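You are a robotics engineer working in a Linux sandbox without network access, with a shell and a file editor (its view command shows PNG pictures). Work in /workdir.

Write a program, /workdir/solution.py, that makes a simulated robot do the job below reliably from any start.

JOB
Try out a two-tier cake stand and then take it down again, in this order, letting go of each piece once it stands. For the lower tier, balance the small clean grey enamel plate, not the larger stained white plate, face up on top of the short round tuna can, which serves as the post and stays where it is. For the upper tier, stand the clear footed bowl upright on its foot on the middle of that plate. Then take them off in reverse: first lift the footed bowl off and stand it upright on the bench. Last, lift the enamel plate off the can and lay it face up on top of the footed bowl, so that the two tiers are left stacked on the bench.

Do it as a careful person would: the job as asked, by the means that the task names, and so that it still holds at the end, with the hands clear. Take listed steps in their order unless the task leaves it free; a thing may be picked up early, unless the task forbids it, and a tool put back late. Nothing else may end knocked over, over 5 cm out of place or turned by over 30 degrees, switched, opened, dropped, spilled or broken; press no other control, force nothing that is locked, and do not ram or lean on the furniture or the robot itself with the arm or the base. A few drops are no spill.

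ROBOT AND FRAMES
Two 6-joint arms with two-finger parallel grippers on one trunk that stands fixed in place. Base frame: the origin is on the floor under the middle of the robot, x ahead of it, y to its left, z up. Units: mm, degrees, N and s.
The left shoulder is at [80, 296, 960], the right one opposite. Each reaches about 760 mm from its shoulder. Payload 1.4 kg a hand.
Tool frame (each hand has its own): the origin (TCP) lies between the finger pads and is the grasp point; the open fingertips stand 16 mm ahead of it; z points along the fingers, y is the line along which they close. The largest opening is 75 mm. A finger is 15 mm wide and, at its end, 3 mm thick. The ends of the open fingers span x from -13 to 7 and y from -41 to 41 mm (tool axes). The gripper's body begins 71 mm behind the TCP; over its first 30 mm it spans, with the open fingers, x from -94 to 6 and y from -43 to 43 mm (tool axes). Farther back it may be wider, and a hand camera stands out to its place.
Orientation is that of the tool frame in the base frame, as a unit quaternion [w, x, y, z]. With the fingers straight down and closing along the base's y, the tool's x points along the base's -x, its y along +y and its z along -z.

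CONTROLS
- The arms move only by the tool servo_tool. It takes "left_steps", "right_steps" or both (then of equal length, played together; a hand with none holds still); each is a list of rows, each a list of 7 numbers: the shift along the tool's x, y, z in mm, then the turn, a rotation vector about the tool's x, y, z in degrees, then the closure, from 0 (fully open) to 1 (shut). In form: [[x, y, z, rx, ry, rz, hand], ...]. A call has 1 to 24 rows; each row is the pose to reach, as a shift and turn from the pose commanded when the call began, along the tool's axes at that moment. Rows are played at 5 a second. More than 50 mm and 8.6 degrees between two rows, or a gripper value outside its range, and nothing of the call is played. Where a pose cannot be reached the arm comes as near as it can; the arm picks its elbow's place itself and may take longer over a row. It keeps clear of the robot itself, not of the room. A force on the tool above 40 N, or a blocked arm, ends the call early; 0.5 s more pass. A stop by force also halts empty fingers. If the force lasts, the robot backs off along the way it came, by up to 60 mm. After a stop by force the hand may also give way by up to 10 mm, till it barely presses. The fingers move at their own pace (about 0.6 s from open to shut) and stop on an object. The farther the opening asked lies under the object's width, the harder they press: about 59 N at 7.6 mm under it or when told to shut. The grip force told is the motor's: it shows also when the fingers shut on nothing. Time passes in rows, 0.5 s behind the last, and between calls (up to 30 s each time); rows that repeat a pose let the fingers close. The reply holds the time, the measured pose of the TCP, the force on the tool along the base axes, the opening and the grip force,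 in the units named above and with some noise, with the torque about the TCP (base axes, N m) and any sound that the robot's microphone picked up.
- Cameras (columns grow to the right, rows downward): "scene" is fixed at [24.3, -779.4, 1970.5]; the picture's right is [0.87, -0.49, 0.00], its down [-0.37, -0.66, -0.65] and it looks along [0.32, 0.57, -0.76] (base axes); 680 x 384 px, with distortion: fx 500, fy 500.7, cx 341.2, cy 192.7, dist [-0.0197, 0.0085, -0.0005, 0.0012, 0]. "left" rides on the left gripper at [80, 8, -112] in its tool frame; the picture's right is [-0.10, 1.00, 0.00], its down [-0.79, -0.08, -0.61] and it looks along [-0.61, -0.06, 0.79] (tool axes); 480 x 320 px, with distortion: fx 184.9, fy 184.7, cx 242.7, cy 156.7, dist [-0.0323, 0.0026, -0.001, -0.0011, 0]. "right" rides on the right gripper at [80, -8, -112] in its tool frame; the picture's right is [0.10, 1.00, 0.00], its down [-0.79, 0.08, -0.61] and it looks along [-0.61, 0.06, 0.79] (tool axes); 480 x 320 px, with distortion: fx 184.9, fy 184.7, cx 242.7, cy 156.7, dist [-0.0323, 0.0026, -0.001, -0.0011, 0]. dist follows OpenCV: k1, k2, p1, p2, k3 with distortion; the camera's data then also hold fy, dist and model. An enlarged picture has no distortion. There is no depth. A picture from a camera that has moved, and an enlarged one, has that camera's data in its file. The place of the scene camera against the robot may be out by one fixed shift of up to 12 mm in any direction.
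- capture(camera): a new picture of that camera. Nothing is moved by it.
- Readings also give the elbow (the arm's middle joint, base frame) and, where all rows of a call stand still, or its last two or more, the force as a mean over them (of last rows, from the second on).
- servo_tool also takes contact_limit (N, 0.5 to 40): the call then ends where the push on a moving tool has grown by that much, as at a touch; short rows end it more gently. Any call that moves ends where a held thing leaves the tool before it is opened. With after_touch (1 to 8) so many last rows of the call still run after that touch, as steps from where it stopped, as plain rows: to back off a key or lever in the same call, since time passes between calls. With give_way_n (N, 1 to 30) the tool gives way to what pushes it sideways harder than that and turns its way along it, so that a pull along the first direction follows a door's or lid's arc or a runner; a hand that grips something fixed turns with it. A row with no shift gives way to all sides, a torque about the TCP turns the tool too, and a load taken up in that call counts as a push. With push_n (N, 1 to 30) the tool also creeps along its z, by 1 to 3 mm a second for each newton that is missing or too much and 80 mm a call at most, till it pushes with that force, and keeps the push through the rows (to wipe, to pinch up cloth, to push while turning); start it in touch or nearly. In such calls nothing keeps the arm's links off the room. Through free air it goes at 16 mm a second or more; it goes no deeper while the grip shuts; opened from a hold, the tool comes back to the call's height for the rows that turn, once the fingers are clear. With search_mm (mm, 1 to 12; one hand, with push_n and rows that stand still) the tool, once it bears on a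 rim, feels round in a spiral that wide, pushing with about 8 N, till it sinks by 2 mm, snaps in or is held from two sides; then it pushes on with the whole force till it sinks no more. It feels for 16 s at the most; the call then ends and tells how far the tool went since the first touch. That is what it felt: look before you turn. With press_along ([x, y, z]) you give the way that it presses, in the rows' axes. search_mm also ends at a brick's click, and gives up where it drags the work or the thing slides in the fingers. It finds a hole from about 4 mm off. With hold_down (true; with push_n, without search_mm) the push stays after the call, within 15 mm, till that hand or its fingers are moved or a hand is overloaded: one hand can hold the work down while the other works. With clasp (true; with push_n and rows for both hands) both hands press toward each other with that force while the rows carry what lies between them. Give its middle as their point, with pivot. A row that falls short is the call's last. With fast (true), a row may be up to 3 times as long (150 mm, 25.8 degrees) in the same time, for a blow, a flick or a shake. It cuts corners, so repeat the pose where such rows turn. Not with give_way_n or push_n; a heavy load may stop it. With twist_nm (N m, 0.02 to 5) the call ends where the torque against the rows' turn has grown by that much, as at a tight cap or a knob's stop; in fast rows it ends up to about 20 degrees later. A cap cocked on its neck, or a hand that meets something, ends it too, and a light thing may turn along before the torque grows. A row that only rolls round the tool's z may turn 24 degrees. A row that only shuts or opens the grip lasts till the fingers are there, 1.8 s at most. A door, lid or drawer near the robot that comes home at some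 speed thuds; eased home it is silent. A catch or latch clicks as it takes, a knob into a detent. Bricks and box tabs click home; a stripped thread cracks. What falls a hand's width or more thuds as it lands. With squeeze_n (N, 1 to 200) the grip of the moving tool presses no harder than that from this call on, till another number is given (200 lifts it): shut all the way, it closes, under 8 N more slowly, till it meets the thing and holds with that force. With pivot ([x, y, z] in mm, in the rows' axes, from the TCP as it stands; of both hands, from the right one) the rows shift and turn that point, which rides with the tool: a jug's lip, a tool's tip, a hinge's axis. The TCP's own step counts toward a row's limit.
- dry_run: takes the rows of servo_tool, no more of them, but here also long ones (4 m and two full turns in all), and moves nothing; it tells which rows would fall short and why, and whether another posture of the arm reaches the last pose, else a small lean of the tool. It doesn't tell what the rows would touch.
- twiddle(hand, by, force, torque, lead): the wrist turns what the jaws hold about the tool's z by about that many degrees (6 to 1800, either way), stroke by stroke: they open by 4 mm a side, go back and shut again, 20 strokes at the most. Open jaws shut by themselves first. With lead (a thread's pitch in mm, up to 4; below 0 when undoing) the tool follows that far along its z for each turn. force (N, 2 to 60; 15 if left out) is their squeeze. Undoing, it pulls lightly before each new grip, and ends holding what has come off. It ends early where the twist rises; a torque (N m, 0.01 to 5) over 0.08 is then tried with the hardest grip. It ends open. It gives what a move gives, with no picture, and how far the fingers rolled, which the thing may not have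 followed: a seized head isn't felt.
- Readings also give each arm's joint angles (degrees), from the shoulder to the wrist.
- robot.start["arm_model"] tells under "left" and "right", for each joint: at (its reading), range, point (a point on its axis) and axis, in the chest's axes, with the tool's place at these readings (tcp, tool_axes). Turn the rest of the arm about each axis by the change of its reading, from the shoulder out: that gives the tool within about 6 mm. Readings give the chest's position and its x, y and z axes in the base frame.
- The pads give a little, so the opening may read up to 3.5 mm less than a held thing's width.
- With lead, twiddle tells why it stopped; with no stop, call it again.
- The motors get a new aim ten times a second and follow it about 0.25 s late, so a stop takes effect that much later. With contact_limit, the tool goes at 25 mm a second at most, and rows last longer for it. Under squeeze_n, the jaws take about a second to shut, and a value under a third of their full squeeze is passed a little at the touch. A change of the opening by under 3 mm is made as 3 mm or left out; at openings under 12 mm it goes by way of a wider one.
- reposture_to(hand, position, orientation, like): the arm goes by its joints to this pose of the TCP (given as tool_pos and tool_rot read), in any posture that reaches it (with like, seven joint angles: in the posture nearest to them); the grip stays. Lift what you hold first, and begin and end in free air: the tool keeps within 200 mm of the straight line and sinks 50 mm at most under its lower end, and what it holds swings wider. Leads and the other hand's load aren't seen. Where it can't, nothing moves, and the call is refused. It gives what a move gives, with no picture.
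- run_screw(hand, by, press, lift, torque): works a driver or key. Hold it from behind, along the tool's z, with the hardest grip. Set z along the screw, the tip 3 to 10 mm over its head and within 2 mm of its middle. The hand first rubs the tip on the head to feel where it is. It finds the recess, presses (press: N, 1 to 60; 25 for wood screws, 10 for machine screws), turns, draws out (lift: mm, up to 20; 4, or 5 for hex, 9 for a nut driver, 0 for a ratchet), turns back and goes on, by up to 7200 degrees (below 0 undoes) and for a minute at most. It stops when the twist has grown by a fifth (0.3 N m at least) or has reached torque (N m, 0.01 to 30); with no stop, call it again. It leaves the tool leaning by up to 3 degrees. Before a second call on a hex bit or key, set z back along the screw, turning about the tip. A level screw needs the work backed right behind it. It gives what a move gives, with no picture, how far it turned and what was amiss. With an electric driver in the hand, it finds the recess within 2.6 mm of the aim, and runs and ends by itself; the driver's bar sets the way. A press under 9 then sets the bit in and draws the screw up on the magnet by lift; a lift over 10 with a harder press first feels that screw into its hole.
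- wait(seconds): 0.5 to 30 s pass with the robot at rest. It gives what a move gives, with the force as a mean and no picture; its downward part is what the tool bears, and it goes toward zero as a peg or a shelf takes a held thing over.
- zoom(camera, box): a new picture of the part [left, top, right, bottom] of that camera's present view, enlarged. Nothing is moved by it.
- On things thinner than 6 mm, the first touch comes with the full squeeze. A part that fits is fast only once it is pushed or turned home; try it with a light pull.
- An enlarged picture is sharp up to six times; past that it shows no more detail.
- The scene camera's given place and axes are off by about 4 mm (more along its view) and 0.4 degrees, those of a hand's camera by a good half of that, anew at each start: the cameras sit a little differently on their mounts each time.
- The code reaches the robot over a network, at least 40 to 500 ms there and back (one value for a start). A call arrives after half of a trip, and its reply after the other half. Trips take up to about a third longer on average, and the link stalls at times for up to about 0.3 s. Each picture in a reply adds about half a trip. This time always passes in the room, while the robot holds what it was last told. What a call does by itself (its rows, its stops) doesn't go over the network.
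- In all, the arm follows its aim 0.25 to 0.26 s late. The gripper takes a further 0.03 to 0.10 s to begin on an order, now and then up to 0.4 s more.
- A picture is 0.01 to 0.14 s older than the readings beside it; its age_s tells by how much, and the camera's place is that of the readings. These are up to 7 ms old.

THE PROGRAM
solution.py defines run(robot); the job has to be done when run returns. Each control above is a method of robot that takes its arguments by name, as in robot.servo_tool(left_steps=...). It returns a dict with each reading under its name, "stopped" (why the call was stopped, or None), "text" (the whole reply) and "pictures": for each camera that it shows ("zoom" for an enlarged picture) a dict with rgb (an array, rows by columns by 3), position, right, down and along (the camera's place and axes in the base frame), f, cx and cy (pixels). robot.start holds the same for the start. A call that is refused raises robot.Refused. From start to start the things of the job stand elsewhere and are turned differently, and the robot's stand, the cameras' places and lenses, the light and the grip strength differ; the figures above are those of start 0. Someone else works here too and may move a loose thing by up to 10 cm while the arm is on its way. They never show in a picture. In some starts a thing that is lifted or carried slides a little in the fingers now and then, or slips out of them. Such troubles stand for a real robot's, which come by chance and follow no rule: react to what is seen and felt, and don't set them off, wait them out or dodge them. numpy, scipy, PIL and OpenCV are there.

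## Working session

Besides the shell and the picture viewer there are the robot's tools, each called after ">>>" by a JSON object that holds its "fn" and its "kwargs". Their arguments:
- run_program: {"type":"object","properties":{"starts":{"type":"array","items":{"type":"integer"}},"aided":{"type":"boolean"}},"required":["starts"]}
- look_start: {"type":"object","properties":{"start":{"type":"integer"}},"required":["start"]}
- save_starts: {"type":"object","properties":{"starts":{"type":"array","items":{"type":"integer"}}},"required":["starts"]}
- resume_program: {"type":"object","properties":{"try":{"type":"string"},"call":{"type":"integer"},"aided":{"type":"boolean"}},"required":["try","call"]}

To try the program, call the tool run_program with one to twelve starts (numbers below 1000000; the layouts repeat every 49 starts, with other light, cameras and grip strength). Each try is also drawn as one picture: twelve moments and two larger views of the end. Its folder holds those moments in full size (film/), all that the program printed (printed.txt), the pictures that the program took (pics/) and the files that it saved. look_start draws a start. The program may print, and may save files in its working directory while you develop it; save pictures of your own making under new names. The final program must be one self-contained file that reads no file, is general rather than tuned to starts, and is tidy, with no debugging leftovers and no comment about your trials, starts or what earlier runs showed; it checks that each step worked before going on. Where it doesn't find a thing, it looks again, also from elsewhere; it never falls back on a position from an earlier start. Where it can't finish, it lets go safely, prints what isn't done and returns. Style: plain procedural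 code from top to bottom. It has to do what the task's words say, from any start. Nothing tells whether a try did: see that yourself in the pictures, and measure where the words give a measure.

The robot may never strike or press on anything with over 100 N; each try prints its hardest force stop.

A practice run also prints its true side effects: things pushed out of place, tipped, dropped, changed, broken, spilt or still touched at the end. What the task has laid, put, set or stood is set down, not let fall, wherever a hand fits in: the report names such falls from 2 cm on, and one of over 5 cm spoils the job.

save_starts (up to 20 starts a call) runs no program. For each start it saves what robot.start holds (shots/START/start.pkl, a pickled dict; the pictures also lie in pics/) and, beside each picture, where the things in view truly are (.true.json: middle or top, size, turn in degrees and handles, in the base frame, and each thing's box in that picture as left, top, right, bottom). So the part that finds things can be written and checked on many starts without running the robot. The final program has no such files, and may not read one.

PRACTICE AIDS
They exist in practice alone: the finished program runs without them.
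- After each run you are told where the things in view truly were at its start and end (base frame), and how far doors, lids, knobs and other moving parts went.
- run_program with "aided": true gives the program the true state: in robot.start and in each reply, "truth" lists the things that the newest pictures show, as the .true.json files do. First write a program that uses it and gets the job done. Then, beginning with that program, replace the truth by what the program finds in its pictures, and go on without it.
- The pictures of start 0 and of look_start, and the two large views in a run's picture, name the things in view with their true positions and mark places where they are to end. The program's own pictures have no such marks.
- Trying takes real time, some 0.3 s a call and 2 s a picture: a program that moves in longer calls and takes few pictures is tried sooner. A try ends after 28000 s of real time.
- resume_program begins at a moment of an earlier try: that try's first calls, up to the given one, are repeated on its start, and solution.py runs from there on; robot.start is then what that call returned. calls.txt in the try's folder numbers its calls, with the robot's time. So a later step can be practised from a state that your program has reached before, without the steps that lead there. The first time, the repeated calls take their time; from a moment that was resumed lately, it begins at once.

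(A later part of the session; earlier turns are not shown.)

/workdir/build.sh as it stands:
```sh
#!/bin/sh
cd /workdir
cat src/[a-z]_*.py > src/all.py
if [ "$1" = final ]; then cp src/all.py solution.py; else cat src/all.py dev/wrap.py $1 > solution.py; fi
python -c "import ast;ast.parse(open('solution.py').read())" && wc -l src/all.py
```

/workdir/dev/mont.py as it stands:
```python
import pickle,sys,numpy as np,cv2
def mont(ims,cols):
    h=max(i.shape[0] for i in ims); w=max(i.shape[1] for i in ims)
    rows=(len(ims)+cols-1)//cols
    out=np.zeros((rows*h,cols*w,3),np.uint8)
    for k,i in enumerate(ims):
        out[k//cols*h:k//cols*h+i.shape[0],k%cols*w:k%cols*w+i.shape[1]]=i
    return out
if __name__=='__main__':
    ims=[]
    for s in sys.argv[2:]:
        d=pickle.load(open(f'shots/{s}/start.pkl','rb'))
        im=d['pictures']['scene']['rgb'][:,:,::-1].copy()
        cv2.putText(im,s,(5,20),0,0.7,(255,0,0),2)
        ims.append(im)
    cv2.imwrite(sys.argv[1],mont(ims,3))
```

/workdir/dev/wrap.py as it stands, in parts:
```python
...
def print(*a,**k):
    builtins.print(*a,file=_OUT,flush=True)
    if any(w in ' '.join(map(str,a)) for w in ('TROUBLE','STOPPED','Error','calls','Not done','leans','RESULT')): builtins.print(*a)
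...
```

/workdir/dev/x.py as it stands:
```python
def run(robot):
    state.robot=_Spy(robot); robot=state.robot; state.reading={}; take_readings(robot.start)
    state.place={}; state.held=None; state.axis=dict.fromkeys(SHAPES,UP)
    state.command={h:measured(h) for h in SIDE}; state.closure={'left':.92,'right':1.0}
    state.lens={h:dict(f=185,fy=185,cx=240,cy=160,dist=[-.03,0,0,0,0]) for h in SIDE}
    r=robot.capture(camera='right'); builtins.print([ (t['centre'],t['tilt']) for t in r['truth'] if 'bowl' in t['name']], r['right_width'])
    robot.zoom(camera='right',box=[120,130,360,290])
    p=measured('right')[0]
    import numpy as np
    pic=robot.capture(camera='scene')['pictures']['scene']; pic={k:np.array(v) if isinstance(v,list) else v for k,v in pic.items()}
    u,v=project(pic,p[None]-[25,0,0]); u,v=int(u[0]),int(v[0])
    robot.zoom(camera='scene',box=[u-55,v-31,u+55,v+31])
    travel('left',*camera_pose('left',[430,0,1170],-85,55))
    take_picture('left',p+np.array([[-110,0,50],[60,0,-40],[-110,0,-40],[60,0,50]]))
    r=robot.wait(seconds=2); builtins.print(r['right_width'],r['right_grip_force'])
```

>>> {"fn": "resume_program", "kwargs": {"try": "035_start12", "call": 74, "aided": true}}

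```text
start 12: the program crashed; ended at 126 s after 1 calls; force stops 0; side effects: trifle bowl is still touched; picture: runs/036_start12/film.png
truly, at the start (base frame, mm): enamel plate middle [501.0, 186.0, 913.0], turned -23.0 degrees; can of tuna middle [578.0, 12.0, 919.0], turned 85.0 degrees; footed trifle bowl middle [473.0, -245.0, 978.0], turned -100.0 degrees; tiled bench top [760.0, 20.0, 900.0], turned -90.0 degrees; towel drawer middle [586.0, 345.0, 746.0], slid to 0.0 (shut 0.0, open 380.0); cutlery drawer middle [586.0, -305.0, 746.0], slid to 0.1 (shut 0.0, open 380.0); mug middle [700.0, 320.0, 947.0], turned -120.0 degrees; mug middle [710.0, -280.0, 947.0], turned 110.0 degrees
truly, at the end (base frame, mm): enamel plate middle [582.0, 14.0, 951.0], turned -27.0 degrees; can of tuna middle [578.0, 12.0, 919.0], turned 85.0 degrees; footed trifle bowl middle [474.0, -240.0, 979.0], turned -102.0 degrees; tiled bench top [760.0, 20.0, 900.0], turned -90.0 degrees; mug middle [710.0, -280.0, 947.0], turned 110.0 degrees; cutlery drawer middle [586.0, -305.0, 746.0], slid to 0.1 (shut 0.0, open 380.0); breakfast plate middle [750.0, -510.0, 912.0], turned -90.0 degrees; teaspoon middle [720.0, -100.0, 907.0], turned -5.0 degrees; sink stopper middle [860.0, -230.0, 917.0], turned -90.0 degrees
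truly, parts that move: towel drawer slides from 0 (shut) to 380 (open) mm: 0 at the start, 0 to 0 on the way, 0 at the end; cutlery drawer slides from 0 (shut) to 380 (open) mm: 0.1 at the start, 0.1 to 0.1 on the way, 0.1 at the end; kitchen scale tare button slides from 0 (shut) to 2 (open) mm: -0 at the start, -0 to -0 on the way, -0 at the end
Traceback (most recent call last):
  File "solution.py", line 1225, in run
    r=robot.capture(camera='right'); builtins.print([ (t['centre'],t['tilt']) for t in r['truth'] if 'bowl' in t['name']], r['right_width'])
                                                                                                                           ~^^^^^^^^^^^^^^^
KeyError: 'right_width'
```

```bash
cd /workdir; sed -i "s/, r\['right_width'\])$/)/" dev/x.py; ./build.sh dev/x.py
```

```text
1132 src/all.py
```

>>> {"fn": "resume_program", "kwargs": {"try": "035_start12", "call": 74, "aided": true}}

```text
start 12: the program crashed; ended at 127 s after 4 calls; force stops 0; side effects: trifle bowl is still touched; picture: runs/037_start12/film.png
truly, at the start (base frame, mm): enamel plate middle [501.0, 186.0, 913.0], turned -23.0 degrees; can of tuna middle [578.0, 12.0, 919.0], turned 85.0 degrees; footed trifle bowl middle [473.0, -245.0, 978.0], turned -100.0 degrees; tiled bench top [760.0, 20.0, 900.0], turned -90.0 degrees; towel drawer middle [586.0, 345.0, 746.0], slid to 0.0 (shut 0.0, open 380.0); cutlery drawer middle [586.0, -305.0, 746.0], slid to 0.1 (shut 0.0, open 380.0); mug middle [700.0, 320.0, 947.0], turned -120.0 degrees; mug middle [710.0, -280.0, 947.0], turned 110.0 degrees
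truly, at the end (base frame, mm): enamel plate middle [582.0, 14.0, 951.0], turned -27.0 degrees; can of tuna middle [578.0, 12.0, 919.0], turned 85.0 degrees; footed trifle bowl middle [474.0, -240.0, 979.0], turned -102.0 degrees; tiled bench top [760.0, 20.0, 900.0], turned -90.0 degrees; mug middle [710.0, -280.0, 947.0], turned 110.0 degrees; cutlery drawer middle [586.0, -305.0, 746.0], slid to 0.1 (shut 0.0, open 380.0); breakfast plate middle [750.0, -510.0, 912.0], turned -90.0 degrees; teaspoon middle [720.0, -100.0, 907.0], turned -5.0 degrees; sink stopper middle [860.0, -230.0, 917.0], turned -90.0 degrees
truly, parts that move: towel drawer slides from 0 (shut) to 380 (open) mm: 0 at the start, 0 to 0 on the way, 0 at the end; cutlery drawer slides from 0 (shut) to 380 (open) mm: 0.1 at the start, 0.1 to 0.1 on the way, 0.1 at the end
[([474.0, -240.0, 979.0], 0)]
[4] TROUBLE in travel : there is no clear way for the left hand
Traceback (most recent call last):
  File "solution.py", line 1232, in run
    travel('left',*camera_pose('left',[430,0,1170],-85,55))
    ~~~~~~^^^^^^^^^^^^^^^^^^^^^^^^^^^^^^^^^^^^^^^^^^^^^^^^^
  File "solution.py", line 1177, in g
    out=f(*a,**k)
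  File "solution.py", line 287, in travel
    raise Trouble(f"there is no clear way for the {hand} hand")
<run_path>.Trouble: there is no clear way for the left hand
```

```bash
cd /workdir; d=$(ls -d runs/* | tail -1); ls $d/pics | tail; python - <<E
import cv2,glob,sys
sys.path.insert(0,'dev')
from mont import mont
F=sorted(glob.glob('$d/pics/*.png'))
F=[f for f in F if 'scene' not in f][-4:]
print(F)
cv2.imwrite('view/z.png',mont([cv2.resize(cv2.imread(f)[::-1,::-1] if k!=2 else cv2.imread(f),(660,440),interpolation=cv2.INTER_CUBIC) for k,f in enumerate(F)],2))
E
```

```text
096_right.json
096_right.png
097_zoom.json
097_zoom.png
098_scene.json
098_scene.png
099_zoom.json
099_zoom.png
['runs/037_start12/pics/096_right.png', 'runs/037_start12/pics/097_zoom.png', 'runs/037_start12/pics/099_zoom.png']
```

View /workdir/view/z.png

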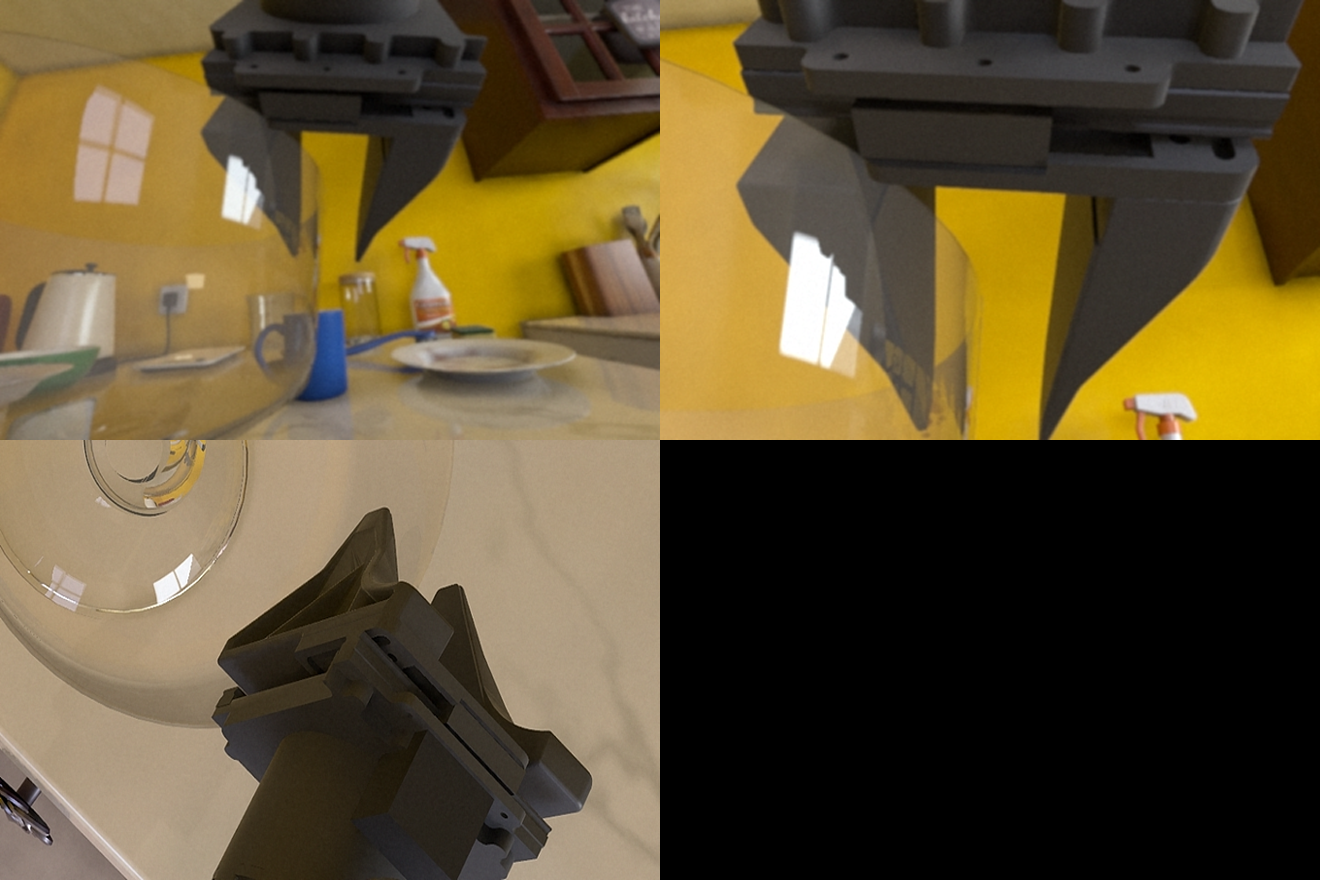

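```bash
cd /workdir && wc -l src/*.py && cat build.sh
```

```text
    60 src/a_head.py
  1132 src/all.py
   116 src/b_kin.py
   155 src/c_move.py
   270 src/d_see.py
   134 src/e_plan.py
   397 src/f_job.py
    66 src/kin.py
  2330 total
#!/bin/sh
cd /workdir
cat src/[a-z]_*.py > src/all.py
if [ "$1" = final ]; then cp src/all.py solution.py; else cat src/all.py dev/wrap.py $1 > solution.py; fi
python -c "import ast;ast.parse(open('solution.py').read())" && wc -l src/all.py
```

```bash
cd /workdir && cat src/a_head.py src/b_kin.py src/c_move.py
```

```text
"""Build a two-tier cake stand from a can, a plate and a footed bowl, then restack it the other way up.

Every thing is a body of revolution. Its pose (middle of its base, axis) is found by fitting its
outline to the edges in a hand camera's picture. A hand grasps by its own camera, and sets down
while the other hand's camera watches both the held thing and its support. Units: mm, degrees.
"""
from contextlib import suppress
from itertools import product
from types import SimpleNamespace

import cv2
import numpy as np
from scipy.spatial.transform import Rotation

UP = np.array([0.0, 0.0, 1.0])
BENCH, BENCH_FRONT, BENCH_BACK = 900.0, 320.0, 720.0
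SIDE = {"left": 1, "right": -1}
OTHER = {"left": "right", "right": "left"}

WRIST = np.array([-44.0, 0.0, -166.3])
TOOL_AT_REST = np.array([[0.0, 0.0, 1.0], [0.0, 1.0, 0.0], [-1.0, 0.0, 0.0]])
UPPER_ARM, FOREARM, FOREARM_BEND, WRIST_LINK = 264.0, 252.2, np.radians(13.76), 74.0
JOINT_LOW = np.radians([-140, -86, -80, -87, -80, -116])
JOINT_HIGH = np.radians([140, 116, 83, 87, 80, 116])
# Balls that cover the hand: x, y, z in the tool frame, and radius.
HAND_BALLS = np.array([[-3, 0, 0, 18], [-15, 0, -28, 27], [-35, 0, -58, 40], [-44, 0, -98, 55],
                       [-44, 0, -135, 48], [-44, 0, -166, 48], [35, 0, -118, 16], [80, 0, -116, 24]], float)
BALL_RADII = np.r_[HAND_BALLS[:, 3], 45, 38, 38, 38, 45]

# rings: radius, height, roundness (below 0: the inner edge), arc seen (degrees from the viewer), points a side.
# flanks: straight parts of the wall, as radius and height at both ends.
SHAPES = {
    "plate": SimpleNamespace(
        radius=83, height=26, sure=0.5, slopes=[22], opening=24, flanks=[],
        rings=[(80.5, 24.4, 1.3, 0, 180, 36), (47.5, 7.3, 0, 110, 180, 5)]),
    "can": SimpleNamespace(
        radius=42.5, height=38, sure=0.5, flanks=[(42.3, 3, 42.3, 35)],
        rings=[(41.7, 37.2, 0.9, 70, 180, 18), (41.9, 37.9, -0.9, 0, 70, 9), (41.7, 32.8, 0, 0, 75, 9),
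               (42.3, 6.5, 0, 0, 75, 9), (41.6, 1, 1, 0, 75, 7), (38.9, 35.4, 0, 110, 180, 7)]),
    "bowl": SimpleNamespace(
        radius=89, height=157, sure=0.37, slopes=[50, 40, 30, 22], opening=45, flanks=[(77.9, 77.2, 87.2, 153.5)],
        rings=[(87.3, 157, 0, 0, 180, 20), (64.3, 79.3, 13, 0, 70, 16), (23.6, 61.6, 0, 0, 180, 12),
               (38.4, -2.1, 15.4, 70, 165, 14), (53, 3.3, 1, 0, 85, 16)]),
}
# Height of a thing's base over the base of its support.
SEAT = {("plate", "can"): 38.0, ("bowl", "plate"): 14.0, ("plate", "bowl"): 122.0}
EDGE_DIRECTIONS, PIXELS_PER_MM = 12, 1.7
NEARLY_SHUT = 0.92
DIP, PLATE_TOP, FLAT = 18.0, 25.0, 360 / 14
BEARINGS = np.arange(-110, 111, 5.0)
# Where the left camera looks over the bench from (the right one opposite): place, bearing and slope of the fingers.
VIEWPOINTS = [([150, 230, 1190], -5, 53), ([220, 360, 1210], -20, 56), ([220, 150, 1210], 10, 56)]

state = SimpleNamespace()


class Trouble(Exception):
    """A step did not work out and has to be begun again."""


# ---------------------------------------------------------------- geometry and kinematics

def unit(v):
    v = np.asarray(v, float)
    return v / np.linalg.norm(v, axis=-1, keepdims=True)


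def heading(bearing):
    return np.array([np.cos(np.radians(bearing)), np.sin(np.radians(bearing)), 0.0])


def bearing_of(v):
    return np.degrees(np.arctan2(v[1], v[0]))


def angle_between(a, b):
    return np.degrees(np.arccos(np.clip(np.dot(a, b), -1, 1)))


def flat_distance(a, b):
    return np.hypot(*(a - b)[:2])


def turn(vector):
    return Rotation.from_rotvec(vector).as_matrix()


def turn_between(start, end):
    return Rotation.from_matrix(end @ np.swapaxes(start, -1, -2)).as_rotvec()


def tilt_onto(a, b):
    """The smallest rotation that takes direction a to direction b."""
    axis = np.cross(a, b)
    return turn(axis * np.radians(angle_between(a, b)) / max(np.linalg.norm(axis), 1e-9))


def tool_axes(z, y):
    z = unit(z)
    y = unit(y - z * np.dot(y, z))
    return np.column_stack([np.cross(y, z), y, z])


def sloped(bearing, slope):
    """The direction along a bearing that points down by slope degrees."""
    return heading(bearing) * np.cos(np.radians(slope)) - UP * np.sin(np.radians(slope))


def arm_root(hand):
    return np.array([60.0, 300.0 * SIDE[hand], 960.0])


def joints_for(hand, p, rot):
    """Joint angles (radians, elbow up) for tool poses; out of reach shows as an elbow past its limit."""
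    wrist = p + rot @ WRIST - arm_root(hand)
    swing = np.arctan2(wrist[..., 1], wrist[..., 0])
    m = turn(-swing[..., None] * UP) @ rot @ TOOL_AT_REST.T
    pitch, roll = np.arctan2(-m[..., 2, 0], m[..., 0, 0]), np.arctan2(-m[..., 1, 2], m[..., 1, 1])
    yaw = np.arcsin(np.clip(m[..., 1, 0], -1, 1))
    out = np.hypot(wrist[..., 0], wrist[..., 1]) - 20 - WRIST_LINK * np.cos(pitch)
    high = wrist[..., 2] + WRIST_LINK * np.sin(pitch)
    span = (out ** 2 + high ** 2 - UPPER_ARM ** 2 - FOREARM ** 2) / (2 * UPPER_ARM * FOREARM)
    bend = np.arccos(np.clip(span, -1, 1)) - np.maximum(span - 1, 0)
    shoulder = np.arctan2(out, high) - np.arctan2(FOREARM * np.sin(bend), UPPER_ARM + FOREARM * np.cos(bend))
    elbow = bend + FOREARM_BEND - np.pi / 2
    return np.stack([swing, shoulder, elbow, pitch - shoulder - elbow, yaw, roll], -1)


def arm_at(hand, joints):
    """Tool position, tool axes and the middles of the balls that cover hand and forearm."""
    swing, shoulder, elbow, bend, yaw, roll = np.moveaxis(joints, -1, 0)
    out = np.stack([np.cos(swing), np.sin(swing), 0 * swing], -1)
    pitch = shoulder + elbow + bend
    points = [arm_root(hand) + 20 * out]
    for length, lean in ((UPPER_ARM, shoulder), (FOREARM, shoulder + elbow + np.pi / 2 - FOREARM_BEND),
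                         (WRIST_LINK, pitch + np.pi / 2)):
        points.append(points[-1] + length * (np.sin(lean)[..., None] * out + np.cos(lean)[..., None] * UP))
    wrist = Rotation.from_euler("YZX", np.stack([pitch, yaw, roll], -1)).as_matrix()
    rot = turn(swing[..., None] * UP) @ wrist @ TOOL_AT_REST
    p = points[3] - rot @ WRIST
    in_hand = p[..., None, :] + HAND_BALLS[:, :3] @ np.swapaxes(rot, -1, -2)
    in_arm = points[2][..., None, :] + np.linspace(0, 1, 5)[:, None] * (points[1] - points[2])[..., None, :]
    return p, rot, np.concatenate([in_hand, in_arm], -2)


def joint_room(joints):
    return np.degrees(np.minimum(joints - JOINT_LOW, JOINT_HIGH - joints).min(-1))


def standing(*but):
    """The things and their places, but for the named ones."""
    return [(thing, base) for thing, base in state.place.items() if thing not in but]


def clearance(balls, things, other_arm=(), floor=BENCH):
    """Least distance of the balls from the bench, the clutter at its back, some things and other balls."""
    x, z = balls[..., 0], balls[..., 2]
    gaps = [np.maximum(BENCH_FRONT - x, z - floor), np.maximum(BENCH_BACK - x, z - BENCH - 120)]
    for thing, base in things:
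        aside = np.linalg.norm((balls - base)[..., :2], axis=-1) - SHAPES[thing].radius
        above = z - base[2] - SHAPES[thing].height
        gaps.append(np.where((aside > 0) & (above > 0), np.hypot(aside, above), np.maximum(aside, above)))
    for others in other_arm:
        gaps.append((np.linalg.norm(balls[..., None, :] - others, axis=-1) - BALL_RADII).min(-1) - 45)
    return (np.min(gaps, 0) - BALL_RADII).min(-1)


def ease(hand, poses, *obstacles):
    """For each pose: 1 if it is well inside the joints' range and clear of all else, below 0 if impossible."""
    joints = joints_for(hand, np.array([p for p, _ in poses]), np.array([rot for _, rot in poses]))
    bend = joints[:, 2] - FOREARM_BEND + np.pi / 2
    spare_reach = np.where(bend > 0, (UPPER_ARM + FOREARM) * (1 - np.cos(bend / 2)), 250 * bend)
    gap = clearance(arm_at(hand, joints)[2], *obstacles)
    return np.minimum(np.min([joint_room(joints) / 10, (spare_reach - 8) / 35, (gap - 5) / 45], 0), 1)


# ---------------------------------------------------------------- moving

def take_readings(reply):
    state.reading.update({key: value for key, value in reply.items() if key.startswith(tuple(SIDE))})
    return reply


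def measured(hand):
    w, x, y, z = state.reading[hand + "_tool_rot"]
    return np.array(state.reading[hand + "_tool_pos"], float), Rotation.from_quat([x, y, z, w]).as_matrix()


def opening(hand):
    return state.reading[hand + "_width"]


def balls_of(hand, pose=None):
    return arm_at(hand, joints_for(hand, *(pose or measured(hand))))[2]


def send(hand, poses):
    """Command the poses, one a row, and keep track of the commanded pose."""
    poses = poses + poses[-1:]
    for first in range(0, len(poses), 24):
        p0, rot0 = state.command[hand]
        part = poses[first:first + 24]
        rows = [[*map(float, rot0.T @ (p - p0)), *map(float, np.degrees(rot0.T @ turn_between(rot0, rot))),
                 state.closure[hand]] for p, rot in part]
        try:
            reply = take_readings(state.robot.servo_tool(**{hand + "_steps": rows}))
        except state.robot.Refused as refusal:
            raise Trouble(f"a move of the {hand} hand was refused: {refusal}") from None
        state.command[hand] = part[-1]
        if reply["stopped"] or np.linalg.norm(part[-1][0] - measured(hand)[0]) > 45:
            state.command[hand] = measured(hand)
            raise Trouble(f"the {hand} hand was stopped: {reply['stopped'] or 'it fell short'}")


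def set_opening(hand, width):
    state.closure[hand] = float(1 - width / 75)
    send(hand, [state.command[hand]] * 2)


def eased(length, step):
    """Shares of a way, one a row, that begin and end slowly."""
    rows = int(1.5 * length / step) + 1
    share = np.arange(1, rows + 1) / rows
    return share * share * (3 - 2 * share)


def straight_path(start, end, step):
    (p0, rot0), (p1, rot1) = start, end
    swing = turn_between(rot0, rot1)
    length = max(np.linalg.norm(p1 - p0), 250 * np.linalg.norm(swing))
    return [(p0 + share * (p1 - p0), turn(share * swing) @ rot0) for share in eased(length, step)]


def glide(hand, p, rot, step=25):
    """Move the commanded pose in a straight line; the tool leans a little where the wrist is at its limit."""
    near, leaning = p, rot
    for _ in range(4):
        near, leaning, _ = arm_at(hand, np.clip(joints_for(hand, p, leaning), JOINT_LOW, JOINT_HIGH))
    if np.linalg.norm(near - p) > 10 or np.linalg.norm(turn_between(rot, leaning)) > np.radians(10):
        raise Trouble(f"the {hand} hand cannot reach that far")
    send(hand, straight_path(state.command[hand], (near, leaning), step))


def shift(hand, by, step=25):
    p, rot = state.command[hand]
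    glide(hand, p + by, rot, step)


def reach(hand, p, rot, step=20, tries=3):
    """Move in a straight line until the measured pose is there, making up for sag and friction."""
    for _ in range(tries):
        (p_now, rot_now), (p_told, rot_told) = measured(hand), state.command[hand]
        glide(hand, p + np.clip(p_told - p_now, -14, 14), rot_told @ rot_now.T @ rot, step)
        if np.linalg.norm(measured(hand)[0] - p) < 1.5:
            break


def travel(hand, p, rot):
    """Take an empty hand to a pose by the first route that is clear, or else by the clearest."""
    def joints(pose, lift=0):
        return np.clip(joints_for(hand, pose[0] + lift * UP, pose[1]), JOINT_LOW, JOINT_HIGH)

    start, end, rest = state.command[hand], (p, rot), rest_pose(hand)
    if np.linalg.norm(start[0] - p) < 3:
        return
    state.closure[hand] = NEARLY_SHUT
    vias = [[]]
    for lift in (70, 150):
        vias += [[joints(start, lift)], [joints(end, lift)], [joints(start, lift), joints(end, lift)]]
    vias += [[joints(rest)], [joints(start, 90), joints(rest), joints(end, 90)]]
    routes = []
    for via in vias:
        corners = [joints_for(hand, *start), *via, joints(end)]
        route = []
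        for a, b in zip(corners, corners[1:]):
            points, rots, _ = arm_at(hand, np.linspace(a, b, 21))
            fastest = max(np.linalg.norm(np.diff(points, axis=0), axis=1).max(),
                          320 * np.linalg.norm(turn_between(rots[:-1], rots[1:]), axis=1).max())
            route += [a + share * (b - a) for share in eased(20 * fastest, 44)]
        points, rots, balls = arm_at(hand, np.array(route))
        gaps = clearance(balls, standing(), [balls_of(OTHER[hand])])
        routes.append((gaps.min(), list(zip(points, rots))))
        if gaps.min() >= min(45, gaps[0], gaps[-1]) - 4:
            break
    gap, route = max(routes, key=lambda r: r[0])
    if gap < min(0, gaps[0] - 10):
        raise Trouble(f"there is no clear way for the {hand} hand")
    send(hand, route)


def lower_till_it_rests(hand, most):
    """Lower the hand in small steps until it stays behind its command, then take the pressure off."""
    heights = [measured(hand)[0][2]]
    for _ in range(int(most / 4) + 3):
        shift(hand, -4 * UP)
        heights.append(measured(hand)[0][2])
        lag = heights[-1] - state.command[hand][0][2]
        if len(heights) > 3 and heights[-4] - heights[-1] < 4.5 and lag > 6:
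            shift(hand, (lag - 2) * UP)
            return
    raise Trouble(f"the {hand} hand met no support")


def camera_mount(hand):
    """The camera's place and its right, down and along axes, in the tool frame."""
    s = SIDE[hand]
    return np.array([80.0, 8 * s, -112]), unit([[-0.10 * s, 1, 0], [-0.79, -0.08 * s, -0.61], [-0.61, -0.06 * s, 0.79]])


def camera_pose(hand, place, bearing, slope):
    """The tool pose that puts the camera at a place, with the fingers pointing along bearing and slope."""
    rot = tool_axes(sloped(bearing, slope), heading(bearing + 90))
    return np.array(place, float) - rot @ camera_mount(hand)[0], rot


def rest_pose(hand):
    return camera_pose(hand, [110, 380 * SIDE[hand], 1190], 25 * SIDE[hand], 45)


def park(hand):
    travel(hand, *rest_pose(hand))


def leave_start(hand):
    """Draw a hand back and up that starts out low in front of the bench."""
    low = BENCH + 95 - measured(hand)[0][2]
    if low > 0:
        shift(hand, np.array([-65, 0, 0.25 * low]), 40)
        shift(hand, 0.75 * low * UP, 40)
```

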